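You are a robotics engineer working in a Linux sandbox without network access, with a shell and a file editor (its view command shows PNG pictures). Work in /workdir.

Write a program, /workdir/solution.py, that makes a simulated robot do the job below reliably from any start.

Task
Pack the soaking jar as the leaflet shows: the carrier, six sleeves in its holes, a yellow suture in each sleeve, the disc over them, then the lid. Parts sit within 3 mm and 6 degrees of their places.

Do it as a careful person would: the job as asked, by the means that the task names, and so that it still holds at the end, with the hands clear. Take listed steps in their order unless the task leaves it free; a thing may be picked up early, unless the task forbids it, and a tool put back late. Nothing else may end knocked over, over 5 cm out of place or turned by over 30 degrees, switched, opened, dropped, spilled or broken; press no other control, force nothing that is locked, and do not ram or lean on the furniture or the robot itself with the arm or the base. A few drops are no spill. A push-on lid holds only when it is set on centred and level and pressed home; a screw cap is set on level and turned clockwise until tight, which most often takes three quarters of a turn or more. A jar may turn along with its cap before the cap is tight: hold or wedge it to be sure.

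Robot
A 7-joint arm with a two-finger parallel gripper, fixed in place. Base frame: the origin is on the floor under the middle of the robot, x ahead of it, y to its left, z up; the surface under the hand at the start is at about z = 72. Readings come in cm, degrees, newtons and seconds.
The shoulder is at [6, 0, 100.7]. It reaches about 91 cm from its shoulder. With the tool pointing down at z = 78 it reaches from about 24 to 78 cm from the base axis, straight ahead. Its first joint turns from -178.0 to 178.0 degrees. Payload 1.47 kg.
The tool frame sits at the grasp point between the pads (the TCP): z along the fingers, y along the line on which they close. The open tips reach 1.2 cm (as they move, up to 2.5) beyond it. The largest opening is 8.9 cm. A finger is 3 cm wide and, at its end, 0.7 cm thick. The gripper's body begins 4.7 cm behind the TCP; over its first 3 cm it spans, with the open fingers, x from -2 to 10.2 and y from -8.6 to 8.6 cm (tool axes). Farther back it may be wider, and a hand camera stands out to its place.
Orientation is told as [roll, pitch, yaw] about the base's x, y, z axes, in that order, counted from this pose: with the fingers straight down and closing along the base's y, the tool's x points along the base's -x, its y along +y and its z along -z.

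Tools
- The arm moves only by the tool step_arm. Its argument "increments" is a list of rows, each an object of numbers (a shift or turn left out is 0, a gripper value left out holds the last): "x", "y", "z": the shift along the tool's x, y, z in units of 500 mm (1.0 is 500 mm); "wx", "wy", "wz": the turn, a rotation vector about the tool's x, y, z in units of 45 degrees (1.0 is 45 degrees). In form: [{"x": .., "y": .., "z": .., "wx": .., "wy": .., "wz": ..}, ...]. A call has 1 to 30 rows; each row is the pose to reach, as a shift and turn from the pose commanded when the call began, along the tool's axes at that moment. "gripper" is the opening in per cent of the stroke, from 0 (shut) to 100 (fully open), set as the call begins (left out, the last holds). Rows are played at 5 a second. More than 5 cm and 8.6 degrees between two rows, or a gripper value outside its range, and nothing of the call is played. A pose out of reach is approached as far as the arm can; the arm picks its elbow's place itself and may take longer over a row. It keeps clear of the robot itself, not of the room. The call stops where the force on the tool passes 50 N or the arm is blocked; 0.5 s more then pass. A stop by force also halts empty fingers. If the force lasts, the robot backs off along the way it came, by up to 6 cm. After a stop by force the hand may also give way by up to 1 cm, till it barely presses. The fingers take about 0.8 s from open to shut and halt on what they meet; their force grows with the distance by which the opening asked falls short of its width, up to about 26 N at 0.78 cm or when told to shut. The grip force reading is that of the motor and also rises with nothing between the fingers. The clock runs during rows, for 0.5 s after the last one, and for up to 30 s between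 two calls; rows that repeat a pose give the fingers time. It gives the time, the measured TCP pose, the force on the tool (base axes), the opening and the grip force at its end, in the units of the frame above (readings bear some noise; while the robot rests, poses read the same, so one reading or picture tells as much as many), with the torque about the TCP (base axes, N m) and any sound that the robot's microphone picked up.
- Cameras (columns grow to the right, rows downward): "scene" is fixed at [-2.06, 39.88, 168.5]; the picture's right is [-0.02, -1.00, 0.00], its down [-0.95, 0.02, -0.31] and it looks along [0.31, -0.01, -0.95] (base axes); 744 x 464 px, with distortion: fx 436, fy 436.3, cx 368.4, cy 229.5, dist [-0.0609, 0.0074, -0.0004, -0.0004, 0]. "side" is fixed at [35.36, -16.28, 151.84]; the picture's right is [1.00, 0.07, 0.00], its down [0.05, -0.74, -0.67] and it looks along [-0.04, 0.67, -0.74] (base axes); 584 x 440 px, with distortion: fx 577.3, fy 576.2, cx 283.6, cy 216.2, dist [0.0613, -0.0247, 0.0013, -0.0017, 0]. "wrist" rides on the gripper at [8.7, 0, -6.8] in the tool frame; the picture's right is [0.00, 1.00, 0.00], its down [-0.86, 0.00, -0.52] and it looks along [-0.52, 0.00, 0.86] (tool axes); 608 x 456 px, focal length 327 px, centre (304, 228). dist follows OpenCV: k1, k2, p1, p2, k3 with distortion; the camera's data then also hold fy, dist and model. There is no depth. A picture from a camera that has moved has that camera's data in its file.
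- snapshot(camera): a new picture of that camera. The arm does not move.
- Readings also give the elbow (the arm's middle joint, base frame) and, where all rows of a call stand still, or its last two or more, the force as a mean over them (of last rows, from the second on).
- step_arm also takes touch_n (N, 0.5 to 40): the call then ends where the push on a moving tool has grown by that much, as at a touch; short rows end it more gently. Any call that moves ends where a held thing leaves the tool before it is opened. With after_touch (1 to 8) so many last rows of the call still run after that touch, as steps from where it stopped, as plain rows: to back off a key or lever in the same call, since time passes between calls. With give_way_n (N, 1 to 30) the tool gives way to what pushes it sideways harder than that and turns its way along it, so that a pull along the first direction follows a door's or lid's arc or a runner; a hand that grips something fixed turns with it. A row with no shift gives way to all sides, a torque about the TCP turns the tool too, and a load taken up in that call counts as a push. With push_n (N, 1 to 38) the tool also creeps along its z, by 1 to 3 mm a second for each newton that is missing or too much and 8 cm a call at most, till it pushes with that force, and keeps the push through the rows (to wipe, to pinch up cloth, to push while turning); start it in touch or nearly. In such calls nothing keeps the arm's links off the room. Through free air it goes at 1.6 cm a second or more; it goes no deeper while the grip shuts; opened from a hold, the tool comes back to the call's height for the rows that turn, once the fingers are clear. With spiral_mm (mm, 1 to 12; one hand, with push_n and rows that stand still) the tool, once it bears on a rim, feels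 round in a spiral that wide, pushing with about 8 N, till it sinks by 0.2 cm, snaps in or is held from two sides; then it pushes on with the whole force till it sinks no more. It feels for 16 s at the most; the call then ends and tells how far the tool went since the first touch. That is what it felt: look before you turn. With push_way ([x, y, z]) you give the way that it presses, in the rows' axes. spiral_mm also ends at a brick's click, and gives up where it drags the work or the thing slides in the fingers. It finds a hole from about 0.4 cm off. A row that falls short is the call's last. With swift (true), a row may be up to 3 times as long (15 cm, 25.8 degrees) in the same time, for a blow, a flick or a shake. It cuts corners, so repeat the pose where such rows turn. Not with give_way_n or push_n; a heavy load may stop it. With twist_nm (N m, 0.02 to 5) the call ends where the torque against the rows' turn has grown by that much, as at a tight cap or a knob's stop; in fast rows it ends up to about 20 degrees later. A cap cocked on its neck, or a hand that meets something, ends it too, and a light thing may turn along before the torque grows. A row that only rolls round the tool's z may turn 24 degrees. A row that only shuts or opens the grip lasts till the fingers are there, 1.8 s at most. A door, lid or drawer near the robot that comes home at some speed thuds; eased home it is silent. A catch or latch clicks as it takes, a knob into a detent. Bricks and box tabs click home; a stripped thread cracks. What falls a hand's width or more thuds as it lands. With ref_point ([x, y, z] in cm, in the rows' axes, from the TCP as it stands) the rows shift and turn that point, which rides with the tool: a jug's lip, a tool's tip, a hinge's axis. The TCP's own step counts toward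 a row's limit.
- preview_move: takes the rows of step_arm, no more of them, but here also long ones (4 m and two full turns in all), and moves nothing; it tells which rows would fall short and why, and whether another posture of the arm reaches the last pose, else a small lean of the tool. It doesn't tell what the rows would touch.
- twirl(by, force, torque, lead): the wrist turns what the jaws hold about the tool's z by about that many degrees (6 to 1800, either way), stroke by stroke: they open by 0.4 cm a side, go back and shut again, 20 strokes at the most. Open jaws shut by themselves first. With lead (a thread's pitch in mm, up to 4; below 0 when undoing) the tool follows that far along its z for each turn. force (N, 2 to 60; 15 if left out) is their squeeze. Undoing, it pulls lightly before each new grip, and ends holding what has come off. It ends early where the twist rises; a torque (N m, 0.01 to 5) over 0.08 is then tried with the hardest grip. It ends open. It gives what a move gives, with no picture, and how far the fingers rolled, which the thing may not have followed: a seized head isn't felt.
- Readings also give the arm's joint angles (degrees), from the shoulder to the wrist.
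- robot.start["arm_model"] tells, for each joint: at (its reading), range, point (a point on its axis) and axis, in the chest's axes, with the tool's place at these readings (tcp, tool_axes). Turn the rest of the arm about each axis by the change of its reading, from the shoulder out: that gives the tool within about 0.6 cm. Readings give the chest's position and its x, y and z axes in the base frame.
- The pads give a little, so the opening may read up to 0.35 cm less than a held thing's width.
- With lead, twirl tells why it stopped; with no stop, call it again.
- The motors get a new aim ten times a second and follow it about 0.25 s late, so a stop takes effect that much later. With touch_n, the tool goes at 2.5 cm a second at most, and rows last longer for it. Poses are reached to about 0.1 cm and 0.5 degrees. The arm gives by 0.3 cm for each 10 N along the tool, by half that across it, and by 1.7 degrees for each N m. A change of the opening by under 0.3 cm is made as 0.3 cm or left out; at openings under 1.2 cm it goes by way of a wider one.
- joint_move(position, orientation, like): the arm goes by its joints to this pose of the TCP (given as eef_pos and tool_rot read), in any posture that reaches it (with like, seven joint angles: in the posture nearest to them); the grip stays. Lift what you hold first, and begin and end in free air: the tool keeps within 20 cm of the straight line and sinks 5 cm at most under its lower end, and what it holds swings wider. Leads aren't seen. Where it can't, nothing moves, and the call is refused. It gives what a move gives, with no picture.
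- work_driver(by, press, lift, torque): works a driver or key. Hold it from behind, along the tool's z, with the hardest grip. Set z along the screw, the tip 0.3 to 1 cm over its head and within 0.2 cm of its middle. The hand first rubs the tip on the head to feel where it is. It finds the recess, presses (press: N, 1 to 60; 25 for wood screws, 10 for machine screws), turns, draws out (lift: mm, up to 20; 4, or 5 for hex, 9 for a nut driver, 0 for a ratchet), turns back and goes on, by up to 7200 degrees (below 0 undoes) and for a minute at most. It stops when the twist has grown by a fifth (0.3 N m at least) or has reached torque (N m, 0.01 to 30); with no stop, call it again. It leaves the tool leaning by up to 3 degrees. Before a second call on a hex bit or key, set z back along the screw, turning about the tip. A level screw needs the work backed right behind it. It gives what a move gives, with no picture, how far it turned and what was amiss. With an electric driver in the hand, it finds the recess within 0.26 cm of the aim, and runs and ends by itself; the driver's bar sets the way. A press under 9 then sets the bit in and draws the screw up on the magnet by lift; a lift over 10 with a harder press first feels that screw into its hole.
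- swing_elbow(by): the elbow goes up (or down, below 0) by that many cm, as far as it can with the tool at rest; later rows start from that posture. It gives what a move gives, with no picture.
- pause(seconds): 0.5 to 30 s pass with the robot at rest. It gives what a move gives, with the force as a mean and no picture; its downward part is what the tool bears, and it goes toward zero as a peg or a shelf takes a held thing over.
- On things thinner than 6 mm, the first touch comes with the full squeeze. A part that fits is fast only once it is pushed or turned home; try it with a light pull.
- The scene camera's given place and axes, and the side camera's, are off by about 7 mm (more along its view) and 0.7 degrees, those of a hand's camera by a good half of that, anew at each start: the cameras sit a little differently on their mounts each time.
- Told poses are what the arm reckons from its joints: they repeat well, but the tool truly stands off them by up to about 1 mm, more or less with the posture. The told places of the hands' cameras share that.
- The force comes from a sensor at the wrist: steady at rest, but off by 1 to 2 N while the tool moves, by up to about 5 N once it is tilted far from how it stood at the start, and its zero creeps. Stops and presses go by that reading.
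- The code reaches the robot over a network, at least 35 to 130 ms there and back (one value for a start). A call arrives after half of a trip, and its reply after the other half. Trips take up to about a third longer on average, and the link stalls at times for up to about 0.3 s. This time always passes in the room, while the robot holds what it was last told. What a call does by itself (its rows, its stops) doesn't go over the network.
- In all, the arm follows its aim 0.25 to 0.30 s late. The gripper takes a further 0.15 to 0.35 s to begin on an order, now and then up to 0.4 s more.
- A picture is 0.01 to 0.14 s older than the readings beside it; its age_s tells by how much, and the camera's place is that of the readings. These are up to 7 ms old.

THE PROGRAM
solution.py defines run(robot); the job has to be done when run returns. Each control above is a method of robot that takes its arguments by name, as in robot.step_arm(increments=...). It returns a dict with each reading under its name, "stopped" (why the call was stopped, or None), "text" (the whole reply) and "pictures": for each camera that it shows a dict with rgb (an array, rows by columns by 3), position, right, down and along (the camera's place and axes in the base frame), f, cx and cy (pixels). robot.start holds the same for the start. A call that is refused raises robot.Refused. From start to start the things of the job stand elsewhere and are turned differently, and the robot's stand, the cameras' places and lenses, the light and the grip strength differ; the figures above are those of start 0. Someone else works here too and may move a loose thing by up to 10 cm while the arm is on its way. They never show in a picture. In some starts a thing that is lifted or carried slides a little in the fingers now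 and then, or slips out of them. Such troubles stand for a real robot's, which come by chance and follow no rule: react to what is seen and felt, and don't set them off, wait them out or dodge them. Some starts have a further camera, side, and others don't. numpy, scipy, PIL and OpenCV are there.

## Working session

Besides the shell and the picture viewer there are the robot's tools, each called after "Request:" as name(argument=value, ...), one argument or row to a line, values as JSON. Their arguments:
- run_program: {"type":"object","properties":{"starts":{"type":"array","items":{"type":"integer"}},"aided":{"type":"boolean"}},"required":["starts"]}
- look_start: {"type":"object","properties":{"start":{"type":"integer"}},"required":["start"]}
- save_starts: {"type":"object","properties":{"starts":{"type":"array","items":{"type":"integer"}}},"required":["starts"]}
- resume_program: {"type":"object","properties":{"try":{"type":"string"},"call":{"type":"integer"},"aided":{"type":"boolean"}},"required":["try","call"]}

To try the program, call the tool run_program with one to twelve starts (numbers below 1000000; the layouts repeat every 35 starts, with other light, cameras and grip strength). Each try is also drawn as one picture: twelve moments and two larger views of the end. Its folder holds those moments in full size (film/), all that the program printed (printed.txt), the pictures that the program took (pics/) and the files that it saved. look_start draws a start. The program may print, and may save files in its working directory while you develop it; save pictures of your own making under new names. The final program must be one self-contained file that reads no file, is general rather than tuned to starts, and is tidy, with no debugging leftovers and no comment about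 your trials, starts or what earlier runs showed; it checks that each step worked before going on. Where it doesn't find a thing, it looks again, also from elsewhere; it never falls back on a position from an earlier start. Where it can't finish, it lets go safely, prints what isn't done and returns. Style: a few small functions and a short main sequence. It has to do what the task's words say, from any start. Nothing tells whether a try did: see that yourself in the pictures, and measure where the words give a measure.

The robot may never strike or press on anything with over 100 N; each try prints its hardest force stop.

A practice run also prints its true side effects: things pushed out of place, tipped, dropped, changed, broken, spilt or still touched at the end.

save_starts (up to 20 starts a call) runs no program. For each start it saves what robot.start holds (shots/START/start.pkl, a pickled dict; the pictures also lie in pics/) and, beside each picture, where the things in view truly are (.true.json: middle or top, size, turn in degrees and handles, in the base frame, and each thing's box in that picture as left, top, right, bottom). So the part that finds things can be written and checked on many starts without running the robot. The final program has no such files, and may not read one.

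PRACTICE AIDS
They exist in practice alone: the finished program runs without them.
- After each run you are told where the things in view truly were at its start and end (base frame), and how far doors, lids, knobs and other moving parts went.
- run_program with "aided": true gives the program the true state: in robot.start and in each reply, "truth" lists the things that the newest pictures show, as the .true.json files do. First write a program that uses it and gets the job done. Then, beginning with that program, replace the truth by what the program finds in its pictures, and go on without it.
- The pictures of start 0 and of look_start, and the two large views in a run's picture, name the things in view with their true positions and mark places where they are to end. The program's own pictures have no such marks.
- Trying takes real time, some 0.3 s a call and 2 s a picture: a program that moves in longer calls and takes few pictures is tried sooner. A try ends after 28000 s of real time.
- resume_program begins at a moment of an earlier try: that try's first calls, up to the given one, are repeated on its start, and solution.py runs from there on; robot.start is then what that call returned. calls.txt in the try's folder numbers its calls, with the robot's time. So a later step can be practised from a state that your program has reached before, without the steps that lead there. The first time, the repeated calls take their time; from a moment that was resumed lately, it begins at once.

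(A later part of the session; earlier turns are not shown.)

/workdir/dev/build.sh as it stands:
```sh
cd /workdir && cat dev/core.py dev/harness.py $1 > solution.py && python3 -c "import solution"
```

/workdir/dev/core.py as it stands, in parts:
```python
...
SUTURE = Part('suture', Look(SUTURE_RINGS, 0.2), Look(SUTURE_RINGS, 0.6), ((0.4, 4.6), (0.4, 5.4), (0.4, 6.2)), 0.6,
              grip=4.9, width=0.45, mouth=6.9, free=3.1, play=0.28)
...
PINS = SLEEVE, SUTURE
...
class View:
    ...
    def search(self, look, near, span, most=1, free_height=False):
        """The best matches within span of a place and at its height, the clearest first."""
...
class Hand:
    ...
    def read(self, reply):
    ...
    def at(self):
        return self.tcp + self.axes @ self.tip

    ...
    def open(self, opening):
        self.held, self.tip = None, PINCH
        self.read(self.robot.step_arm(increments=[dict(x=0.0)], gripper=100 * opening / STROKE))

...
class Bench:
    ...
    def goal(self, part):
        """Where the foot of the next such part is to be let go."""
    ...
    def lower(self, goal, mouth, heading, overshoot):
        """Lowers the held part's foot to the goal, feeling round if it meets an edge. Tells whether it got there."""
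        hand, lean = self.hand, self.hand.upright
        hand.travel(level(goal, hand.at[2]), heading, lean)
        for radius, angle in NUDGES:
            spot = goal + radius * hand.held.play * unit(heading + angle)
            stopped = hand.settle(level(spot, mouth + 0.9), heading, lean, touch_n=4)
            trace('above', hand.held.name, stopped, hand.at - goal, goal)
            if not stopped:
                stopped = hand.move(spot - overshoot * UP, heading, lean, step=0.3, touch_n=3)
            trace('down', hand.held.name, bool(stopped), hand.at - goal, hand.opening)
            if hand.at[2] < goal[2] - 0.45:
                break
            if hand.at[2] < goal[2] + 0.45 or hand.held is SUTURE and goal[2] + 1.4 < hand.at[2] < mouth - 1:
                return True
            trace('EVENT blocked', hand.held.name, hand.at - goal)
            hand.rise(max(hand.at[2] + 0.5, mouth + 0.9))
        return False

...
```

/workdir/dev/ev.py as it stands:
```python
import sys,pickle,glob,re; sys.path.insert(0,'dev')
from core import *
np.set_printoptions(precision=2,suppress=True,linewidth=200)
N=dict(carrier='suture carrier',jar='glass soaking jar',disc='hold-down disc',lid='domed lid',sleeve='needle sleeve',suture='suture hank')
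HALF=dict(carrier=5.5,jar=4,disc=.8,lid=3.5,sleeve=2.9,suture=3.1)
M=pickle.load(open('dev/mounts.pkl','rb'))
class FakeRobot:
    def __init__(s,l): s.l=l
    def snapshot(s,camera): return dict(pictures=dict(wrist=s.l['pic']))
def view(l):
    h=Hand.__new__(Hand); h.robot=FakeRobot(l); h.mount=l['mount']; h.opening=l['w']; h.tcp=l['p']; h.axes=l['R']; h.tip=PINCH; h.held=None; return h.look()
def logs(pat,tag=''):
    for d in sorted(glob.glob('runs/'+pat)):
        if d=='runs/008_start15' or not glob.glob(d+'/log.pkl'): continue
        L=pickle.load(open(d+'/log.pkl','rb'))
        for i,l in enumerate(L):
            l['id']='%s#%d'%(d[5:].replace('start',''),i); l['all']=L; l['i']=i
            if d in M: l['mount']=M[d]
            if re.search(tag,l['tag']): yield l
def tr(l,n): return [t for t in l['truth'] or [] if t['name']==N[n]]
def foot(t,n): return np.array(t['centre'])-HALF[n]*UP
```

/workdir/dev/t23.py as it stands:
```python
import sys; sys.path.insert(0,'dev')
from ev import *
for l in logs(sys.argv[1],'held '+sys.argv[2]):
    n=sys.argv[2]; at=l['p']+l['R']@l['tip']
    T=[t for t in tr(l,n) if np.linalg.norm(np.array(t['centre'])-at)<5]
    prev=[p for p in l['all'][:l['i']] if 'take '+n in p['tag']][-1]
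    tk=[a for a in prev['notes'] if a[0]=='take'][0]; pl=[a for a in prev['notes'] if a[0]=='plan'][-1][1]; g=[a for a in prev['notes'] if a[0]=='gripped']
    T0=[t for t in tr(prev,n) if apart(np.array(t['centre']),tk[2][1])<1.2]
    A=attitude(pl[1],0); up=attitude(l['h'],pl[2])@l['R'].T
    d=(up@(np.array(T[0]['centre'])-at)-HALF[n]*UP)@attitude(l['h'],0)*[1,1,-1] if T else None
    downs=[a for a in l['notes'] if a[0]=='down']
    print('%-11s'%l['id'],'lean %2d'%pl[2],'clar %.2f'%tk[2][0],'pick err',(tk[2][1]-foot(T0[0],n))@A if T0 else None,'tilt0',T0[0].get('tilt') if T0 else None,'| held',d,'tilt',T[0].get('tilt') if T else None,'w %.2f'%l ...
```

```bash
cd /workdir && grep "EVENT slid\|EVENT slip" runs/0{13,15,17,22}*/out.txt | cut -c1-150; python3 dev/t23.py '015*' suture | cut -c1-170 | awk '{print}' | sort -t'|' -k2 | python3 -c "
import sys,re
for l in sys.stdin:
    m=re.search(r'held \[(.*?)\]',l)
    if not m: print(l.strip()); continue
    v=[float(x) for x in m.group(1).split()]
    if max(map(abs,v))>.17: print(l.strip())"
```

```text
runs/013_start4/out.txt: 542.9 #52 c295 EVENT slip disc [15.61 75.8  82.25]
runs/015_start14/out.txt: 451.1 #42 c229 EVENT slip suture [45.39 34.18 79.74]
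runs/015_start18/out.txt: 604.7 #49 c305 EVENT slid suture [-0.78  0.    0.  ]
runs/015_start22/out.txt: 597.8 #48 c298 EVENT slip suture [39.83 31.74 79.37]
runs/015_start25/out.txt: 410.0 #41 c204 EVENT slid suture [ 0.39 -0.    0.  ]
runs/022_start14/out.txt: 412.7 #42 c211 EVENT slip suture [35.55 45.37 79.87]
015_22#56   lean 21 clar 0.86 pick err [-0.06 -0.17  0.  ] tilt0 5 | held [ 0.09 -0.02  0.42] tilt 3 w 0.39 tries 1 -0.0
015_12#40   lean 21 clar 0.81 pick err [ 0.03 -0.05  0.  ] tilt0 2 | held [ 0.2   0.04 -0.  ] tilt 3 w 0.45 tries 1 -0.0
015_21#34   lean 30 clar 0.97 pick err [-0.03 -0.09  0.  ] tilt0 2 | held [-0.19  0.02  0.14] tilt 11 w 0.44 tries 1 0.0
015_18#37   lean 21 clar 0.89 pick err [0.14 0.11 0.  ] tilt0 2 | held [-0.2  -0.05 -0.03] tilt 2 w 0.44 tries 1 -0.1
015_25#47   lean 21 clar 0.80 pick err [ 0.09 -0.08  0.  ] tilt0 3 | held [-0.22  0.03  0.03] tilt 1 w 0.44 tries 1 0.1
015_18#34   lean 30 clar 0.96 pick err [ 0.25 -0.09  0.  ] tilt0 2 | held [-0.22  0.08  0.05] tilt 11 w 0.44 tries 1 -0.0
015_18#43   lean 21 clar 0.84 pick err [0.18 0.02 0.  ] tilt0 2 | held [-0.23 -0.04 -0.01] tilt 3 w 0.44 tries 1 0.0
```

```bash
cd /workdir && python3 - <<'E'
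s=open('dev/core.py').read()
old="""            if hand.at[2] < goal[2] + 0.45 or hand.held is SUTURE and goal[2] + 1.4 < hand.at[2] < mouth - 1:
                return True
"""
new="""            if hand.at[2] < goal[2] + (0.25 if hand.held in PINS else 0.45):
                return True
"""
assert old in s
open('dev/core.py','w').write(s.replace(old,new))
E
sh dev/build.sh; grep -B3 -A3 "down carrier True \[.* 0\.[3-4][0-9]*\]" runs/0{15,17,22}*/out.txt | cut -c1-190; cat dev/summ.py
```

```text
runs/015_start22/out.txt-  99.3 #13 c42 held carrier <0.50 [25.77 50.97 81.5 ] 11.0> [-0.02  0.02 -0.11] 0.81
runs/015_start22/out.txt-  99.3 #13 c42 jar <0.75 [29.62 60.69 72.  ] 1.9> [ 0.12 -0.04  0.  ] [0.87 0.73 0.74 0.73]
runs/015_start22/out.txt- 105.5 #13 c46 above carrier None [0.05 0.05 8.29] [29.62 60.69 72.6 ]
runs/015_start22/out.txt: 113.2 #13 c48 down carrier True [-0.03 -0.01  0.39] 0.81
runs/015_start22/out.txt- 117.4 #14 c52 done carrier <0.99 [29.58 60.63 72.6 ] 13.8> [-0.05 -0.06  0.  ] [ 0.99  0.98  0.95 -0.15 -0.14] <0.35 [29.65 60.66 72.  ] 0.4>
runs/015_start22/out.txt- 117.4 #14 c52 holes [0.2  0.23 0.17 0.23 0.23 0.19] [0. 0. 0. 0. 0. 0.]
runs/015_start22/out.txt- 117.4 #14 c52 plan [ 0.35 35.98 21.  ]
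import pickle, json, glob, numpy as np
for s in range(35):
    try: d=pickle.load(open(f'shots/{s}/start.pkl','rb'))
    except Exception as e: print(s,e); continue
    th={}
    for f in glob.glob(f'shots/{s}/pics/*.true.json'):
        for t in json.load(open(f))['things']:
            th[(t['name'],tuple(t['centre']))]=t
    print(s,d['eef_pos'],d['tool_rot'],d['joint angles'],list(d['pictures']), 'chest',d['chest position'])
    by={}
    for (n,c),t in th.items(): by.setdefault(n,[]).append(t)
    for n,l in by.items():
        print('    ',n,len(l),l[0]['centre'],l[-1]['centre'] if len(l)>1 else '',l[0]['size'],l[0]['yaw'],l[0]['foot_top_z'], 'r=%.0f'%np.hypot(*l[0]['centre'][:2]))
```

Request:
run_program(
  starts=[14,26,29,35,36,37,38,39,40,41,42,43],
  aided=true,
)

```text
start 14: the program ran to its end; ended at 748 s after 368 calls; force stops 0; side effects: none; picture: runs/023_start14/film.png
truly, at the start (base frame, cm): suture carrier middle [28.5, 54.0, 77.5], turned -32.0 degrees; needle sleeve middle [9.4, 75.5, 75.5], turned -61.0 degrees; needle sleeve middle [10.9, 72.8, 75.5], turned -61.0 degrees; needle sleeve middle [12.3, 70.2, 75.5], turned -61.0 degrees; needle sleeve middle [13.8, 67.6, 75.5], turned -61.0 degrees; needle sleeve middle [15.3, 65.0, 75.5], turned -61.0 degrees; needle sleeve middle [16.7, 62.3, 75.5], turned -61.0 degrees; suture hank middle [35.5, 45.3, 75.7], turned -49.0 degrees; suture hank middle [37.5, 43.0, 75.7], turned -49.0 degrees; suture hank middle [39.5, 40.8, 75.7], turned -49.0 degrees; suture hank middle [41.5, 38.5, 75.7], turned -49.0 degrees; suture hank middle [43.4, 36.3, 75.7], turned -49.0 degrees; suture hank middle [45.4, 34.0, 75.7], turned -49.0 degrees; hold-down disc middle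 [22.5, 77.1, 72.8], turned -91.0 degrees; glass soaking jar middle [39.3, 62.0, 76.0], turned 137.0 degrees; domed lid middle [51.1, 47.2, 75.5], turned 25.0 degrees
truly, at the end (base frame, cm): suture carrier middle [39.3, 61.9, 78.1], turned -62.0 degrees; needle sleeve middle [36.4, 62.0, 76.0], turned 5.0 degrees; needle sleeve middle [42.3, 61.7, 76.0], turned -173.0 degrees; needle sleeve middle [40.7, 59.3, 76.0], turned -84.0 degrees; needle sleeve middle [37.8, 59.4, 76.0], turned -128.0 degrees; needle sleeve middle [38.0, 64.4, 76.0], turned 5.0 degrees; needle sleeve middle [40.9, 64.3, 76.0], turned 5.0 degrees; suture hank middle [38.0, 64.4, 76.4], turned -46.0 degrees; suture hank middle [40.9, 64.3, 76.4], turned -15.0 degrees; suture hank middle [37.7, 59.3, 76.4], turned -17.0 degrees; suture hank middle [36.4, 62.0, 76.4], turned 28.0 degrees; suture hank middle [40.7, 59.3, 76.4], turned -21.0 degrees; suture hank middle [42.2, 61.7, 76.4], turned -31.0 degrees; hold-down disc middle [39.3, 61.8, 80.8], turned -106.0 degrees; glass soaking jar middle [39.3, 61.9, 76.0], turned 137.0 degrees; domed lid middle [39.3, 61.9, 82.7], turned 40.0 degrees
  49.1 #9 c23 EVENT travel True -110.00 [-0.1  -0.05  0.  ]
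 271.4 #27 c120 EVENT blocked sleeve [0.13 0.09 0.74]
 275.6 #27 c123 EVENT blocked sleeve [-0.2   0.14  0.75]
 316.2 #30 c144 EVENT blocked sleeve [0.   0.02 0.56]
 320.4 #30 c147 EVENT blocked sleeve [-0.08  0.16  0.72]
 361.7 #33 c169 EVENT blocked sleeve [-0.   0.   0.6]
 367.1 #33 c173 EVENT blocked sleeve [0.07 0.16 0.79]
 384.9 #35 c184 EVENT not there suture <0.36 [59.66 21.55 72.6 ] -0.1>
 630.4 #54 c303 EVENT stop stopped in row 4: the held thing left the tool; the commanded pose is  [27.64, 67.34, 88.15] [-0.1, -0.8, -0.1]
 630.4 #54 c303 EVENT slip disc [27.68 67.49 84.75]
The disc slipped out of the fingers.
 696.5 #63 c336 EVENT centre [ 0.26 -0.08  0.6 ]
real 1975 s, 68 pictures

start 26: the program ran to its end; ended at 790 s after 362 calls; force stops 0; side effects: none; picture: runs/023_start26/film.png
truly, at the start (base frame, cm): suture carrier middle [29.6, 41.2, 77.5], turned 32.0 degrees; needle sleeve middle [9.7, 56.9, 75.5], turned -42.0 degrees; needle sleeve middle [12.0, 54.9, 75.5], turned -42.0 degrees; needle sleeve middle [14.2, 52.9, 75.5], turned -42.0 degrees; needle sleeve middle [16.4, 50.9, 75.5], turned -42.0 degrees; needle sleeve middle [18.7, 48.9, 75.5], turned -42.0 degrees; needle sleeve middle [20.9, 46.9, 75.5], turned -42.0 degrees; suture hank middle [40.8, 35.9, 75.7], turned -70.0 degrees; suture hank middle [41.8, 33.1, 75.7], turned -70.0 degrees; suture hank middle [42.8, 30.3, 75.7], turned -70.0 degrees; suture hank middle [43.8, 27.5, 75.7], turned -70.0 degrees; suture hank middle [44.9, 24.6, 75.7], turned -70.0 degrees; suture hank middle [45.9, 21.8, 75.7], turned -70.0 degrees; hold-down disc middle [22.4, 61.1, 72.8], turned 37.0 degrees; glass soaking jar middle [43.3, 50.6, 76.0], turned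 27.0 degrees; domed lid middle [60.2, 36.6, 75.5], turned 16.0 degrees
truly, at the end (base frame, cm): suture carrier middle [43.3, 50.6, 78.1], turned 115.0 degrees; needle sleeve middle [41.6, 48.3, 76.0], turned -87.0 degrees; needle sleeve middle [46.1, 50.3, 76.0], turned -87.0 degrees; needle sleeve middle [40.4, 50.9, 76.0], turned 3.0 degrees; needle sleeve middle [44.5, 48.0, 76.0], turned 173.0 degrees; needle sleeve middle [42.0, 53.3, 76.0], turned 39.0 degrees; needle sleeve middle [44.9, 53.0, 76.0], turned 3.0 degrees; suture hank middle [44.9, 53.0, 76.4], turned -122.0 degrees; suture hank middle [46.2, 50.4, 76.4], turned 170.0 degrees; suture hank middle [44.4, 48.0, 76.4], turned 124.0 degrees; suture hank middle [40.3, 51.0, 76.4], turned 134.0 degrees; suture hank middle [41.6, 48.2, 76.4], turned 72.0 degrees; suture hank middle [42.0, 53.3, 76.4], turned 89.0 degrees; hold-down disc middle [43.3, 50.7, 80.8], turned -10.0 degrees; glass soaking jar middle [43.3, 50.7, 76.0], turned 27.0 degrees; domed lid middle [43.2, 50.7, 82.7], turned 35.0 degrees
 344.6 #32 c152 EVENT straighten 79.60 27.40
 532.4 #45 c239 EVENT blocked suture [-0.   -0.01  3.8 ]
 538.6 #45 c242 EVENT blocked suture [-0.3   0.15  0.87]
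 592.4 #48 c264 EVENT blocked suture [-0.09  0.04  3.85]
 675.0 #53 c299 EVENT not there disc <0.87 [22.34 61.13 72.  ] 37.2>
 735.5 #61 c329 EVENT centre [-0.02  0.22  0.6 ]
real 2030 s, 66 pictures

start 29: the program ran to its end; ended at 379 s after 186 calls; force stops 0; side effects: none; picture: runs/023_start29/film.png
truly, at the start (base frame, cm): suture carrier middle [35.7, 47.8, 77.5], turned 30.0 degrees; needle sleeve middle [14.8, 63.4, 75.5], turned -32.0 degrees; needle sleeve middle [17.3, 61.8, 75.5], turned -32.0 degrees; needle sleeve middle [19.9, 60.2, 75.5], turned -32.0 degrees; needle sleeve middle [22.4, 58.7, 75.5], turned -32.0 degrees; needle sleeve middle [25.0, 57.1, 75.5], turned -32.0 degrees; needle sleeve middle [27.5, 55.5, 75.5], turned -32.0 degrees; suture hank middle [46.8, 35.5, 75.7], turned -42.0 degrees; suture hank middle [49.0, 33.5, 75.7], turned -42.0 degrees; suture hank middle [51.2, 31.5, 75.7], turned -42.0 degrees; suture hank middle [53.5, 29.5, 75.7], turned -42.0 degrees; suture hank middle [55.7, 27.5, 75.7], turned -42.0 degrees; suture hank middle [57.9, 25.5, 75.7], turned -42.0 degrees; hold-down disc middle [41.9, 68.2, 72.8], turned -133.0 degrees; glass soaking jar middle [51.7, 60.0, 76.0], turned 12.0 degrees; domed lid middle [63.1, 41.6, 75.5], turned -110.0 degrees
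truly, at the end (base frame, cm): suture carrier middle [51.6, 60.2, 78.1], turned -5.0 degrees; needle sleeve middle [38.6, 56.4, 72.4], turned 39.0 degrees; needle sleeve middle [54.5, 60.0, 76.0], turned -112.0 degrees; needle sleeve middle [50.4, 62.8, 76.0], turned -47.0 degrees; needle sleeve middle [48.7, 60.5, 76.0], turned -132.0 degrees; needle sleeve middle [53.3, 62.6, 76.0], turned -133.0 degrees; needle sleeve middle [52.8, 57.6, 76.0], turned -30.0 degrees; suture hank middle [46.8, 35.5, 75.7], turned -42.0 degrees; suture hank middle [49.0, 33.5, 75.7], turned -42.0 degrees; suture hank middle [51.2, 31.5, 75.7], turned -42.0 degrees; suture hank middle [53.5, 29.5, 75.7], turned -42.0 degrees; suture hank middle [55.7, 27.5, 75.7], turned -42.0 degrees; suture hank middle [57.9, 25.5, 75.7], turned -42.0 degrees; hold-down disc middle [41.9, 68.2, 72.8], turned -133.0 degrees; glass soaking jar middle [51.7, 60.0, 76.0], turned 12.0 degrees; domed lid middle [63.1, 41.6, 75.5], turned -110.0 degrees
 136.6 #17 c62 EVENT stop stopped in row 9: the held thing left the tool; the commanded pose is  [41.81, 56.82, 92.43] [-0.1, 0.2, -0.4]
 136.6 #17 c62 EVENT slip sleeve [41.58 56.42 84.78]
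The sleeve slipped out of the fingers.
 322.7 #32 c157 EVENT straighten -50.60 -30.60
Stopped: cannot find or grip the sleeve. Not done: sleeve, suture, disc, lid.
real 1035 s, 47 pictures

start 35: the program ran to its end; ended at 710 s after 336 calls; force stops 0; side effects: none; picture: runs/023_start35/film.png
truly, at the start (base frame, cm): suture carrier middle [28.2, 44.8, 77.5], turned -58.0 degrees; needle sleeve middle [8.3, 59.2, 75.5], turned -44.0 degrees; needle sleeve middle [10.4, 57.1, 75.5], turned -44.0 degrees; needle sleeve middle [12.6, 55.1, 75.5], turned -44.0 degrees; needle sleeve middle [14.8, 53.0, 75.5], turned -44.0 degrees; needle sleeve middle [16.9, 50.9, 75.5], turned -44.0 degrees; needle sleeve middle [19.1, 48.8, 75.5], turned -44.0 degrees; suture hank middle [31.7, 33.2, 75.7], turned -45.0 degrees; suture hank middle [33.8, 31.1, 75.7], turned -45.0 degrees; suture hank middle [35.9, 29.0, 75.7], turned -45.0 degrees; suture hank middle [38.0, 26.8, 75.7], turned -45.0 degrees; suture hank middle [40.1, 24.7, 75.7], turned -45.0 degrees; suture hank middle [42.2, 22.6, 75.7], turned -45.0 degrees; hold-down disc middle [34.5, 67.2, 72.8], turned -73.0 degrees; glass soaking jar middle [42.6, 54.7, 76.0], turned 119.0 degrees; domed lid middle [52.0, 30.4, 75.5], turned -34.0 degrees
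truly, at the end (base frame, cm): suture carrier middle [42.6, 54.6, 78.1], turned -140.0 degrees; needle sleeve middle [43.1, 51.8, 76.0], turned 144.0 degrees; needle sleeve middle [44.8, 56.5, 76.0], turned -62.0 degrees; needle sleeve middle [40.4, 52.7, 76.0], turned 26.0 degrees; needle sleeve middle [39.8, 55.6, 76.0], turned 100.0 degrees; needle sleeve middle [45.3, 53.6, 76.0], turned -71.0 degrees; needle sleeve middle [42.1, 57.5, 76.0], turned 15.0 degrees; suture hank middle [39.9, 55.6, 76.4], turned -76.0 degrees; suture hank middle [43.2, 51.8, 76.4], turned -13.0 degrees; suture hank middle [42.0, 57.4, 76.4], turned 108.0 degrees; suture hank middle [44.8, 56.4, 76.4], turned -24.0 degrees; suture hank middle [40.4, 52.7, 76.4], turned -20.0 degrees; suture hank middle [45.3, 53.6, 76.5], turned 32.0 degrees; hold-down disc middle [42.6, 54.7, 80.8], turned -84.0 degrees; glass soaking jar middle [42.6, 54.7, 76.0], turned 120.0 degrees; domed lid middle [42.7, 54.8, 82.7], turned -51.0 degrees
  49.4 #9 c23 EVENT travel True -94.30 [ 0.04  0.   -0.11]
 490.8 #43 c223 EVENT travel True 88.40 [ 0.02 -0.02  0.12]
 655.9 #56 c304 EVENT centre [ 0.18 -0.01  0.6 ]
real 1888 s, 61 pictures

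start 36: the program ran to its end; ended at 697 s after 342 calls; force stops 0; side effects: none; picture: runs/023_start36/film.png
truly, at the start (base frame, cm): suture carrier middle [53.9, 48.4, 77.5], turned -40.0 degrees; needle sleeve middle [16.6, 68.7, 75.5], turned -55.0 degrees; needle sleeve middle [18.4, 66.2, 75.5], turned -55.0 degrees; needle sleeve middle [20.1, 63.8, 75.5], turned -55.0 degrees; needle sleeve middle [21.8, 61.3, 75.5], turned -55.0 degrees; needle sleeve middle [23.5, 58.9, 75.5], turned -55.0 degrees; needle sleeve middle [25.3, 56.4, 75.5], turned -55.0 degrees; suture hank middle [42.6, 35.4, 75.7], turned -20.0 degrees; suture hank middle [45.4, 34.4, 75.7], turned -20.0 degrees; suture hank middle [48.2, 33.4, 75.7], turned -20.0 degrees; suture hank middle [51.0, 32.3, 75.7], turned -20.0 degrees; suture hank middle [53.8, 31.3, 75.7], turned -20.0 degrees; suture hank middle [56.6, 30.2, 75.7], turned -20.0 degrees; hold-down disc middle [32.7, 73.2, 72.8], turned 114.0 degrees; glass soaking jar middle [45.1, 59.4, 76.0], turned -154.0 degrees; domed lid middle [69.0, 37.2, 75.5], turned 161.0 degrees
truly, at the end (base frame, cm): suture carrier middle [45.2, 59.4, 78.1], turned -27.0 degrees; needle sleeve middle [42.8, 57.8, 76.0], turned -139.0 degrees; needle sleeve middle [45.4, 56.5, 76.0], turned -50.0 degrees; needle sleeve middle [42.7, 60.7, 76.0], turned 46.0 degrees; needle sleeve middle [47.7, 60.9, 76.0], turned -27.0 degrees; needle sleeve middle [47.8, 58.0, 76.0], turned -163.0 degrees; needle sleeve middle [45.1, 62.3, 76.0], turned -31.0 degrees; suture hank middle [47.9, 58.0, 76.5], turned -125.0 degrees; suture hank middle [42.7, 60.6, 76.4], turned 12.0 degrees; suture hank middle [47.7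, 60.9, 76.4], turned -28.0 degrees; suture hank middle [45.1, 62.2, 76.4], turned -55.0 degrees; suture hank middle [42.8, 57.8, 76.4], turned -55.0 degrees; suture hank middle [45.3, 56.4, 76.5], turned 69.0 degrees; hold-down disc middle [45.2, 59.4, 80.8], turned 100.0 degrees; glass soaking jar middle [45.1, 59.4, 76.0], turned -154.0 degrees; domed lid middle [45.1, 59.4, 82.7], turned -173.0 degrees
 155.4 #18 c63 EVENT blocked sleeve [0.   0.08 0.69]
 162.3 #18 c68 EVENT blocked sleeve [0.07 0.09 0.76]
 279.5 #27 c129 EVENT blocked sleeve [0.01 0.08 0.77]
 283.8 #27 c132 EVENT blocked sleeve [-0.07  0.21  0.72]
 290.6 #27 c137 EVENT blocked sleeve [ 0.18 -0.2   0.89]
 321.4 #29 c154 EVENT straighten 46.10 27.70
 334.0 #30 c159 EVENT blocked sleeve [-0.03 -0.06  0.6 ]
 340.7 #30 c164 EVENT blocked sleeve [0.04 0.14 0.76]
 563.9 #47 c273 EVENT straighten -66.20 27.30
real 1734 s, 60 pictures

start 37: the program ran to its end; ended at 680 s after 322 calls; force stops 0; side effects: none; picture: runs/023_start37/film.png
truly, at the start (base frame, cm): suture carrier middle [29.5, 41.1, 77.5], turned -173.0 degrees; needle sleeve middle [9.6, 59.1, 75.5], turned -42.0 degrees; needle sleeve middle [11.8, 57.1, 75.5], turned -42.0 degrees; needle sleeve middle [14.0, 55.1, 75.5], turned -42.0 degrees; needle sleeve middle [16.2, 53.0, 75.5], turned -42.0 degrees; needle sleeve middle [18.4, 51.0, 75.5], turned -42.0 degrees; needle sleeve middle [20.6, 49.0, 75.5], turned -42.0 degrees; suture hank middle [38.2, 32.3, 75.7], turned -51.0 degrees; suture hank middle [40.1, 29.9, 75.7], turned -51.0 degrees; suture hank middle [42.0, 27.6, 75.7], turned -51.0 degrees; suture hank middle [43.9, 25.3, 75.7], turned -51.0 degrees; suture hank middle [45.8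, 22.9, 75.7], turned -51.0 degrees; suture hank middle [47.6, 20.6, 75.7], turned -51.0 degrees; hold-down disc middle [18.0, 66.5, 72.8], turned -108.0 degrees; glass soaking jar middle [45.2, 52.8, 76.0], turned 56.0 degrees; domed lid middle [58.8, 29.2, 75.5], turned -72.0 degrees
truly, at the end (base frame, cm): suture carrier middle [45.1, 52.6, 78.1], turned 86.0 degrees; needle sleeve middle [44.9, 49.7, 76.0], turned 116.0 degrees; needle sleeve middle [45.3, 55.5, 76.0], turned -27.0 degrees; needle sleeve middle [47.5, 51.0, 76.0], turned -162.0 degrees; needle sleeve middle [47.7, 53.9, 76.0], turned -65.0 degrees; needle sleeve middle [42.7, 54.3, 76.0], turned -27.0 degrees; needle sleeve middle [42.4, 51.4, 76.0], turned 18.0 degrees; suture hank middle [45.3, 55.5, 76.5], turned -136.0 degrees; suture hank middle [42.7, 54.2, 76.4], turned -71.0 degrees; suture hank middle [47.7, 53.9, 76.4], turned -135.0 degrees; suture hank middle [44.8, 49.7, 76.5], turned 103.0 degrees; suture hank middle [47.5, 50.9, 76.4], turned -27.0 degrees; suture hank middle [42.5, 51.4, 76.5], turned -162.0 degrees; hold-down disc middle [45.1, 52.7, 80.8], turned -149.0 degrees; glass soaking jar middle [45.2, 52.8, 76.0], turned 56.0 degrees; domed lid middle [45.3, 52.8, 82.7], turned -78.0 degrees
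 540.5 #48 c251 EVENT blocked suture [-0.   -0.01  3.86]
 547.6 #48 c255 EVENT blocked suture [-0.26  0.06  0.92]
real 1709 s, 60 pictures

start 38: the program ran to its end; ended at 720 s after 343 calls; force stops 0; side effects: none; picture: runs/023_start38/film.png
truly, at the start (base frame, cm): suture carrier middle [21.7, 43.5, 77.5], turned -46.0 degrees; needle sleeve middle [-3.1, 58.7, 75.5], turned -38.0 degrees; needle sleeve middle [-0.8, 56.8, 75.5], turned -38.0 degrees; needle sleeve middle [1.6, 54.9, 75.5], turned -38.0 degrees; needle sleeve middle [3.9, 53.1, 75.5], turned -38.0 degrees; needle sleeve middle [6.3, 51.2, 75.5], turned -38.0 degrees; needle sleeve middle [8.6, 49.3, 75.5], turned -38.0 degrees; suture hank middle [25.1, 31.0, 75.7], turned -45.0 degrees; suture hank middle [27.3, 28.9, 75.7], turned -45.0 degrees; suture hank middle [29.4, 26.8, 75.7], turned -45.0 degrees; suture hank middle [31.5, 24.7, 75.7], turned -45.0 degrees; suture hank middle [33.6, 22.5, 75.7], turned -45.0 degrees; suture hank middle [35.8, 20.4, 75.7], turned -45.0 degrees; hold-down disc middle [11.9, 64.5, 72.8], turned -1.0 degrees; glass soaking jar middle [30.3, 57.8, 76.0], turned 76.0 degrees; domed lid middle [42.6, 47.1, 75.5], turned 153.0 degrees
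truly, at the end (base frame, cm): suture carrier middle [30.2, 58.0, 78.1], turned -148.0 degrees; needle sleeve middle [27.7, 59.3, 76.0], turned -30.0 degrees; needle sleeve middle [32.7, 56.6, 76.0], turned -171.0 degrees; needle sleeve middle [30.3, 55.1, 76.0], turned 144.0 degrees; needle sleeve middle [27.8, 56.4, 76.0], turned 123.0 degrees; needle sleeve middle [30.1, 60.9, 76.0], turned -32.0 degrees; needle sleeve middle [32.7, 59.5, 76.0], turned -171.0 degrees; suture hank middle [27.7, 56.5, 76.4], turned 3.0 degrees; hold-down disc middle [30.2, 57.9, 80.8], turned -49.0 degrees; glass soaking jar middle [30.3, 57.8, 76.0], turned 76.0 degrees; domed lid middle [30.2, 57.9, 82.7], turned 138.0 degrees; leaflet middle [52.5, 71.2, 85.3], turned -33.0 degrees; sleeve block middle [2.7, 54.0, 73.4], turned -38.0 degrees; hank block middle [30.2, 26.1, 73.4], turned -44.0 degrees
truly, parts that move: white mailer left inner wall turns from 90 (shut) to 0 (open) degrees: 0 at the start, 0 to 0 on the way, 0 at the end; white mailer left wall top turns from 90 (shut) to 0 (open) degrees: 0 at the start, 0 to 0 on the way, 0 at the end; white mailer left outer wall turns from 90 (shut) to 0 (open) degrees: -0 at the start, -0 to -0 on the way, -0 at the end; white mailer left front ear turns from 90 (shut) to 0 (open) degrees: -0 at the start, -0 to -0 on the way, -0 at the end
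 264.9 #27 c120 EVENT blocked sleeve [ 0.   -0.03  0.58]
 268.9 #27 c123 EVENT blocked sleeve [0.17 0.02 0.75]
 451.1 #41 c208 EVENT not there suture <0.38 [50.81 12.84 72.6 ] 0.5>
 457.5 #41 c209 EVENT travel True 87.30 [ 0.04  0.03 -0.08]
 475.7 #42 c216 EVENT travel True -84.70 [ 0.05  0.   -0.06]
 668.0 #57 c310 EVENT centre [-0.21  0.04  0.6 ]
real 1824 s, 62 pictures

start 39: the program ran to its end; ended at 687 s after 335 calls; force stops 0; side effects: none; picture: runs/023_start39/film.png
truly, at the start (base frame, cm): suture carrier middle [22.2, 53.2, 77.5], turned 25.0 degrees; needle sleeve middle [0.9, 74.6, 75.5], turned -57.0 degrees; needle sleeve middle [2.6, 72.1, 75.5], turned -57.0 degrees; needle sleeve middle [4.2, 69.6, 75.5], turned -57.0 degrees; needle sleeve middle [5.8, 67.0, 75.5], turned -57.0 degrees; needle sleeve middle [7.4, 64.5, 75.5], turned -57.0 degrees; needle sleeve middle [9.1, 62.0, 75.5], turned -57.0 degrees; suture hank middle [30.9, 42.0, 75.7], turned -47.0 degrees; suture hank middle [32.9, 39.8, 75.7], turned -47.0 degrees; suture hank middle [34.9, 37.6, 75.7], turned -47.0 degrees; suture hank middle [37.0, 35.4, 75.7], turned -47.0 degrees; suture hank middle [39.0, 33.2, 75.7], turned -47.0 degrees; suture hank middle [41.0, 31.0, 75.7], turned -47.0 degrees; hold-down disc middle [15.6, 75.9, 72.8], turned 71.0 degrees; glass soaking jar middle [35.6, 60.7, 76.0], turned -67.0 degrees; domed lid middle [48.4, 48.2, 75.5], turned -147.0 degrees
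truly, at the end (base frame, cm): suture carrier middle [35.7, 60.7, 78.1], turned -13.0 degrees; needle sleeve middle [33.7, 58.5, 76.0], turned -140.0 degrees; needle sleeve middle [32.9, 61.3, 76.0], turned 55.0 degrees; needle sleeve middle [37.6, 62.8, 76.0], turned -35.0 degrees; needle sleeve middle [38.5, 60.0, 76.0], turned -160.0 degrees; needle sleeve middle [36.5, 57.9, 76.0], turned 144.0 degrees; needle sleeve middle [34.8, 63.4, 76.0], turned 36.0 degrees; suture hank middle [34.9, 63.5, 76.4], turned -84.0 degrees; suture hank middle [38.5, 60.0, 76.4], turned -171.0 degrees; suture hank middle [36.5, 57.8, 76.4], turned 145.0 degrees; suture hank middle [32.9, 61.3, 76.4], turned -33.0 degrees; suture hank middle [33.8, 58.6, 76.4], turned -122.0 degrees; suture hank middle [37.6, 62.8, 76.4], turned 48.0 degrees; hold-down disc middle [35.8, 60.7, 80.8], turned 53.0 degrees; glass soaking jar middle [35.6, 60.7, 76.0], turned -67.0 degrees; domed lid middle [35.6, 60.5, 82.7], turned -146.0 degrees
 636.1 #56 c304 EVENT centre [0.22 0.17 0.6 ]
real 1747 s, 61 pictures

start 40: the program ran to its end; ended at 707 s after 339 calls; force stops 0; side effects: none; picture: runs/023_start40/film.png
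truly, at the start (base frame, cm): suture carrier middle [22.5, 46.1, 77.5], turned -93.0 degrees; needle sleeve middle [1.9, 61.9, 75.5], turned -29.0 degrees; needle sleeve middle [4.5, 60.4, 75.5], turned -29.0 degrees; needle sleeve middle [7.1, 58.9, 75.5], turned -29.0 degrees; needle sleeve middle [9.7, 57.5, 75.5], turned -29.0 degrees; needle sleeve middle [12.3, 56.0, 75.5], turned -29.0 degrees; needle sleeve middle [14.9, 54.5, 75.5], turned -29.0 degrees; suture hank middle [28.3, 36.8, 75.7], turned -41.0 degrees; suture hank middle [30.6, 34.9, 75.7], turned -41.0 degrees; suture hank middle [32.9, 32.9, 75.7], turned -41.0 degrees; suture hank middle [35.1, 30.9, 75.7], turned -41.0 degrees; suture hank middle [37.4, 29.0, 75.7], turned -41.0 degrees; suture hank middle [39.7, 27.0, 75.7], turned -41.0 degrees; hold-down disc middle [18.4, 74.8, 72.8], turned -10.0 degrees; glass soaking jar middle [32.5, 57.8, 76.0], turned -39.0 degrees; domed lid middle [44.8, 43.4, 75.5], turned -119.0 degrees
truly, at the end (base frame, cm): suture carrier middle [32.4, 57.9, 78.1], turned -177.0 degrees; needle sleeve middle [29.5, 57.8, 76.0], turned 25.0 degrees; needle sleeve middle [30.8, 60.4, 76.0], turned -69.0 degrees; needle sleeve middle [34.0, 55.5, 76.0], turned 161.0 degrees; needle sleeve middle [31.1, 55.4, 76.0], turned -94.0 degrees; needle sleeve middle [35.3, 58.1, 76.0], turned -49.0 degrees; needle sleeve middle [33.8, 60.5, 76.0], turned -10.0 degrees; suture hank middle [35.3, 58.1, 76.5], turned -179.0 degrees; suture hank middle [34.1, 55.5, 76.5], turned -19.0 degrees; suture hank middle [29.5, 57.8, 76.5], turned -170.0 degrees; suture hank middle [33.8, 60.6, 76.5], turned -106.0 degrees; suture hank middle [37.4, 28.9, 75.7], turned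 -31.0 degrees; suture hank middle [30.9, 60.4, 76.4], turned 130.0 degrees; hold-down disc middle [18.4, 74.8, 72.8], turned -10.0 degrees; glass soaking jar middle [32.5, 57.8, 76.0], turned -39.0 degrees; domed lid middle [44.8, 43.4, 75.5], turned -119.0 degrees
 426.2 #39 c193 EVENT blocked suture [0.03 0.03 3.83]
 434.6 #39 c198 EVENT blocked suture [-0.16  0.28  0.89]
 579.8 #49 c263 EVENT travel True 85.60 [-0.05  0.01 -0.02]
 598.4 #50 c273 EVENT stop stopped in row 5: the held thing left the tool; the commanded pose is  [36.84, 29.16, 88.13] [0.3, 0.2, -0.5]
 598.4 #50 c273 EVENT slip suture [37.3  29.21 80.54]
The suture slipped out of the fingers.
 624.4 #56 c286 EVENT straighten 64.50 64.50
 627.0 #57 c288 EVENT straighten 60.20 60.20
 683.6 #70 c318 EVENT straighten 62.80 62.80
 686.1 #71 c320 EVENT straighten 56.30 56.30
Stopped: cannot find or grip the suture. Not done: suture, disc, lid.
real 1826 s, 79 pictures

start 41: the program ran to its end; ended at 697 s after 333 calls; force stops 0; side effects: none; picture: runs/023_start41/film.png
truly, at the start (base frame, cm): suture carrier middle [20.0, 43.6, 77.5], turned -73.0 degrees; needle sleeve middle [-2.0, 58.0, 75.5], turned -37.0 degrees; needle sleeve middle [0.4, 56.2, 75.5], turned -37.0 degrees; needle sleeve middle [2.8, 54.4, 75.5], turned -37.0 degrees; needle sleeve middle [5.2, 52.6, 75.5], turned -37.0 degrees; needle sleeve middle [7.6, 50.8, 75.5], turned -37.0 degrees; needle sleeve middle [10.0, 49.0, 75.5], turned -37.0 degrees; suture hank middle [29.8, 38.2, 75.7], turned -71.0 degrees; suture hank middle [30.8, 35.4, 75.7], turned -71.0 degrees; suture hank middle [31.7, 32.5, 75.7], turned -71.0 degrees; suture hank middle [32.7, 29.7, 75.7], turned -71.0 degrees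; suture hank middle [33.7, 26.9, 75.7], turned -71.0 degrees; suture hank middle [34.7, 24.0, 75.7], turned -71.0 degrees; hold-down disc middle [21.4, 68.0, 72.8], turned 11.0 degrees; glass soaking jar middle [32.4, 53.4, 76.0], turned -3.0 degrees; domed lid middle [48.5, 37.3, 75.5], turned 93.0 degrees
truly, at the end (base frame, cm): suture carrier middle [32.5, 53.5, 78.1], turned -167.0 degrees; needle sleeve middle [34.5, 51.4, 76.0], turned 171.0 degrees; needle sleeve middle [29.6, 52.9, 76.0], turned 10.0 degrees; needle sleeve middle [31.6, 50.7, 76.0], turned 126.0 degrees; needle sleeve middle [30.4, 55.7, 76.0], turned 37.0 degrees; needle sleeve middle [35.3, 54.2, 76.0], turned -46.0 degrees; needle sleeve middle [33.3, 56.3, 76.0], turned 10.0 degrees; suture hank middle [33.3, 56.3, 76.4], turned -154.0 degrees; suture hank middle [35.2, 54.1, 76.4], turned 144.0 degrees; suture hank middle [31.6, 50.7, 76.4], turned 36.0 degrees; suture hank middle [34.4, 51.4, 76.4], turned -8.0 degrees; suture hank middle [30.4, 55.6, 76.5], turned -129.0 degrees; suture hank middle [29.7, 52.8, 76.4], turned -52.0 degrees; hold-down disc middle [32.4, 53.5, 80.8], turned -23.0 degrees; glass soaking jar middle [32.4, 53.4, 76.0], turned -3.0 degrees; domed lid middle [32.5, 53.6, 82.7], turned 81.0 degrees
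 440.7 #41 c204 EVENT travel True -90.30 [-0.01 -0.02  0.05]
 644.2 #56 c302 EVENT centre [ 0.01 -0.2   0.6 ]
real 1793 s, 61 pictures

start 42: the program ran to its end; ended at 712 s after 347 calls; force stops 0; side effects: none; picture: runs/023_start42/film.png
truly, at the start (base frame, cm): suture carrier middle [31.2, 47.2, 77.5], turned -49.0 degrees; needle sleeve middle [7.5, 62.0, 75.5], turned -46.0 degrees; needle sleeve middle [9.6, 59.8, 75.5], turned -46.0 degrees; needle sleeve middle [11.7, 57.7, 75.5], turned -46.0 degrees; needle sleeve middle [13.8, 55.5, 75.5], turned -46.0 degrees; needle sleeve middle [15.8, 53.4, 75.5], turned -46.0 degrees; needle sleeve middle [17.9, 51.2, 75.5], turned -46.0 degrees; suture hank middle [36.5, 35.2, 75.7], turned -37.0 degrees; suture hank middle [38.9, 33.4, 75.7], turned -37.0 degrees; suture hank middle [41.3, 31.6, 75.7], turned -37.0 degrees; suture hank middle [43.7, 29.8, 75.7], turned -37.0 degrees; suture hank middle [46.1, 27.9, 75.7], turned -37.0 degrees; suture hank middle [48.4, 26.1, 75.7], turned -37.0 degrees; hold-down disc middle [27.3, 67.2, 72.8], turned 70.0 degrees; glass soaking jar middle [43.7, 60.8, 76.0], turned -42.0 degrees; domed lid middle [55.7, 45.5, 75.5], turned -39.0 degrees
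truly, at the end (base frame, cm): suture carrier middle [43.7, 60.8, 78.1], turned -97.0 degrees; needle sleeve middle [43.3, 57.9, 76.0], turned -64.0 degrees; needle sleeve middle [41.0, 59.6, 76.0], turned -125.0 degrees; needle sleeve middle [46.3, 62.0, 76.0], turned -30.0 degrees; needle sleeve middle [44.0, 63.7, 76.0], turned -29.0 degrees; needle sleeve middle [46.0, 59.1, 76.0], turned -164.0 degrees; needle sleeve middle [41.3, 62.5, 76.0], turned 61.0 degrees; suture hank middle [44.0, 63.6, 76.4], turned -102.0 degrees; suture hank middle [46.4, 61.9, 76.4], turned -117.0 degrees; suture hank middle [41.0, 59.6, 76.4], turned 8.0 degrees; suture hank middle [43.4, 57.9, 76.4], turned -55.0 degrees; suture hank middle [41.3, 62.6, 76.4], turned 26.0 degrees; suture hank middle [46.0, 59.1, 76.4], turned -122.0 degrees; hold-down disc middle [43.7, 60.9, 80.8], turned 55.0 degrees; glass soaking jar middle [43.7, 60.8, 76.0], turned -42.0 degrees; domed lid middle [43.6, 60.9, 82.7], turned -23.0 degrees
  52.1 #9 c23 EVENT travel True -108.70 [ 0.01  0.02 -0.05]
 186.7 #23 c79 EVENT blocked sleeve [0.09 0.05 0.6 ]
 192.1 #23 c83 EVENT blocked sleeve [0.03 0.26 0.82]
 589.5 #55 c279 EVENT travel True -97.70 [ 0.   -0.05 -0.11]
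 594.4 #55 c281 EVENT straighten -84.80 25.60
 661.8 #61 c316 EVENT centre [-0.17  0.02  0.6 ]
real 1752 s, 66 pictures

start 43: the program ran to its end; ended at 769 s after 386 calls; force stops 0; side effects: none; picture: runs/023_start43/film.png
truly, at the start (base frame, cm): suture carrier middle [17.3, 50.3, 77.5], turned -50.0 degrees; needle sleeve middle [-0.9, 69.2, 75.5], turned -50.0 degrees; needle sleeve middle [1.1, 66.9, 75.5], turned -50.0 degrees; needle sleeve middle [3.0, 64.6, 75.5], turned -50.0 degrees; needle sleeve middle [4.9, 62.3, 75.5], turned -50.0 degrees; needle sleeve middle [6.9, 60.0, 75.5], turned -50.0 degrees; needle sleeve middle [8.8, 57.7, 75.5], turned -50.0 degrees; suture hank middle [24.1, 42.8, 75.7], turned -40.0 degrees; suture hank middle [26.5, 40.9, 75.7], turned -40.0 degrees; suture hank middle [28.8, 39.0, 75.7], turned -40.0 degrees; suture hank middle [31.1, 37.1, 75.7], turned -40.0 degrees; suture hank middle [33.4, 35.2, 75.7], turned -40.0 degrees; suture hank middle [35.7, 33.3, 75.7], turned -40.0 degrees; hold-down disc middle [14.1, 69.5, 72.8], turned 90.0 degrees; glass soaking jar middle [30.1, 64.2, 76.0], turned 153.0 degrees; domed lid middle [42.5, 52.8, 75.5], turned -168.0 degrees
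truly, at the end (base frame, cm): suture carrier middle [30.1, 64.2, 78.1], turned -131.0 degrees; needle sleeve middle [29.1, 66.9, 76.0], turned -63.0 degrees; needle sleeve middle [28.1, 62.0, 76.0], turned -109.0 degrees; needle sleeve middle [31.0, 61.5, 76.0], turned -57.0 degrees; needle sleeve middle [27.2, 64.8, 76.0], turned 102.0 degrees; needle sleeve middle [31.9, 66.4, 76.0], turned -19.0 degrees; needle sleeve middle [32.9, 63.6, 76.0], turned -154.0 degrees; suture hank middle [27.3, 64.8, 76.5], turned -50.0 degrees; suture hank middle [31.9, 66.4, 76.4], turned -110.0 degrees; suture hank middle [32.9, 63.6, 76.5], turned 161.0 degrees; suture hank middle [28.1, 62.0, 76.4], turned -130.0 degrees; suture hank middle [29.1, 66.9, 76.4], turned -111.0 degrees; suture hank middle [31.0, 61.5, 76.4], turned -53.0 degrees; hold-down disc middle [30.0, 64.3, 80.8], turned 77.0 degrees; glass soaking jar middle [30.1, 64.2, 76.0], turned 153.0 degrees; domed lid middle [30.2, 64.2, 82.7], turned -169.0 degrees
 106.2 #14 c42 EVENT stop stopped in row 5: the held thing left the tool; the commanded pose is  [17.2, 50.46, 91.78] [-0.3, -0.1, 0.2]
 106.2 #14 c42 EVENT slip carrier [17.31 50.41 80.54]
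The carrier slipped out of the fingers.
 189.7 #24 c86 EVENT blocked sleeve [-0.    0.02  0.59]
 195.0 #24 c90 EVENT blocked sleeve [0.09 0.15 0.8 ]
 312.7 #33 c151 EVENT blocked sleeve [0.03 0.02 0.67]
 317.0 #33 c154 EVENT blocked sleeve [-0.1   0.06  0.76]
 348.5 #35 c172 EVENT straighten 44.60 32.00
 412.7 #41 c202 EVENT travel True -96.20 [ 0.05 -0.1   0.02]
 529.0 #49 c255 EVENT travel True 74.80 [-0.07 -0.04 -0.04]
 548.0 #50 c266 EVENT stop stopped in row 4: the held thing left the tool; the commanded pose is  [30.94, 37.39, 86.83] [-0.9, 0.4, -0.9]
 548.0 #50 c266 EVENT slip suture [31.11 37.33 79.26]
The suture slipped out of the fingers.
 720.2 #68 c356 EVENT centre [-0.19  0.14  0.6 ]
real 1919 s, 73 pictures
```

```bash
cd /workdir; tail -32 runs/023_start40/out.txt | cut -c1-190; cat dev/seelog.py dev/mont.py | head -60
```

```text
 533.2 #47 c245 plan [  0.42 -60.03  21.  ]
 549.5 #47 c250 at suture None [-0.01 -0.02 -0.  ]
 550.9 #47 c251 gripped suture 0.44
 555.9 #48 c254 held suture 0 0.44
 555.9 #48 c254 jar <0.93 [32.4 58.  72.6] 3.6> [-0.05 -0.02  0.  ] [0.93 0.82 0.1  0.88 0.49]
 561.7 #48 c256 above suture None [-0.02  0.01  4.7 ] [34.01 55.58 75.1 ]
 565.9 #48 c257 down suture False [-0.01  0.04 -0.03] 0.44
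 570.4 #49 c261 jar <0.97 [32.38 58.04 72.6 ] 2.9> [-0.03  0.04  0.  ] [0.97 0.69 0.03 0.84 0.63]
 570.4 #49 c261 done suture 1
 570.4 #49 c261 plan [  0.27 182.83  15.  ]
 579.8 #49 c263 EVENT travel True 85.60 [-0.05  0.01 -0.02]
 584.0 #49 c265 straighten 91.50 13.10
 587.2 #50 c267 take suture <0.90 [37.3  29.22 72.6 ] -0.9> [-0.07  0.14  0.  ]
 587.2 #50 c267 plan [  0.27 183.04  15.  ]
 595.7 #50 c271 at suture None [-0.01 -0.03  0.03]
 596.9 #50 c272 gripped suture 0.44
 598.4 #50 c273 EVENT stop stopped in row 5: the held thing left the tool; the commanded pose is  [36.84, 29.16, 88.13] [0.3, 0.2, -0.5]
 598.4 #50 c273 EVENT slip suture [37.3  29.21 80.54]
 601.0 #51 c275 jar <0.99 [32.41 58.02 72.6 ] 3.0> [ 0.03 -0.02  0.  ] [0.99 0.71 0.17 0.9  0.63]
 601.0 #51 c275 done suture 1
 614.4 #55 c284 survey suture []
 624.4 #56 c286 EVENT straighten 64.50 64.50
 627.0 #57 c288 EVENT straighten 60.20 60.20
 631.6 #58 c291 straighten 53.10 -3.60
 636.5 #60 c295 survey suture []
 652.3 #64 c303 survey suture []
 661.4 #65 c305 hole <0.99 [35.1  31.06 72.  ] 0.5>
 667.9 #66 c309 straighten -51.50 19.30
 680.0 #69 c316 straighten 48.50 -3.00
 683.6 #70 c318 EVENT straighten 62.80 62.80
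 686.1 #71 c320 EVENT straighten 56.30 56.30
 690.9 #72 c323 straighten 49.30 -3.90
import sys,pickle,cv2,re,glob; sys.path.insert(0,'dev')
from mont import mont
def load(run):
    return [(d.split('/')[-1],l) for d in sorted(glob.glob(f'runs/{run}')) for l in pickle.load(open(d+'/log.pkl','rb'))]
if __name__=='__main__':
    L=load(sys.argv[1]); sel=[(i,d,l) for i,(d,l) in enumerate(L) if re.search(sys.argv[2],l['tag'])]
    sel=sel[eval('slice(%s)'%sys.argv[3])] if len(sys.argv)>3 else sel
    crop=eval(sys.argv[4]) if len(sys.argv)>4 else None; sc=float(sys.argv[5]) if len(sys.argv)>5 else 1; cols=int(sys.argv[6]) if len(sys.argv)>6 else 3
    ims=[]
    for i,d,l in sel:
        im=l['pic']['rgb'][:,:,::-1]
        if crop: im=im[crop[1]:crop[3],crop[0]:crop[2]]
        im=cv2.resize(im,None,fx=sc,fy=sc,interpolation=cv2.INTER_CUBIC); cv2.putText(im,'%s %d %s t%d'%(d.split('start')[1],i,l['tag'],l['t']),(4,18),0,.6,(0,0,255),2); ims.append(im)
    mont(ims,'dev/m.png',cols)
import sys, cv2, numpy as np
def mont(files,out,cols=2,sc=1.0,crop=None):
    ims=[]
    for f in files:
        im=cv2.imread(f) if isinstance(f,str) else f
        if crop: im=im[crop[1]:crop[3],crop[0]:crop[2]]
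        if sc!=1: im=cv2.resize(im,None,fx=sc,fy=sc,interpolation=cv2.INTER_CUBIC if sc>1 else cv2.INTER_AREA)
        im=im.copy()
        if isinstance(f,str): cv2.putText(im,f.split('/')[-1][:-4],(5,18),0,0.6,(0,0,255),2)
        ims.append(im)
    H=max(i.shape[0] for i in ims);W=max(i.shape[1] for i in ims)
    ims=[cv2.copyMakeBorder(i,0,H-i.shape[0],0,W-i.shape[1],0) for i in ims]
    while len(ims)%cols: ims.append(ims[0]*0)
    cv2.imwrite(out,np.vstack([np.hstack(ims[i:i+cols]) for i in range(0,len(ims),cols)]))
if __name__=='__main__':
    import argparse
    a=argparse.ArgumentParser();a.add_argument('f',nargs='+');a.add_argument('-o',default='dev/m.png');a.add_argument('-c',type=int,default=2);a.add_argument('-s',type=float,default=1);a.add_argument('--crop',type=int,nargs=4)
    a=a.parse_args();mont(a.f,a.o,a.c,a.s,a.crop)
```

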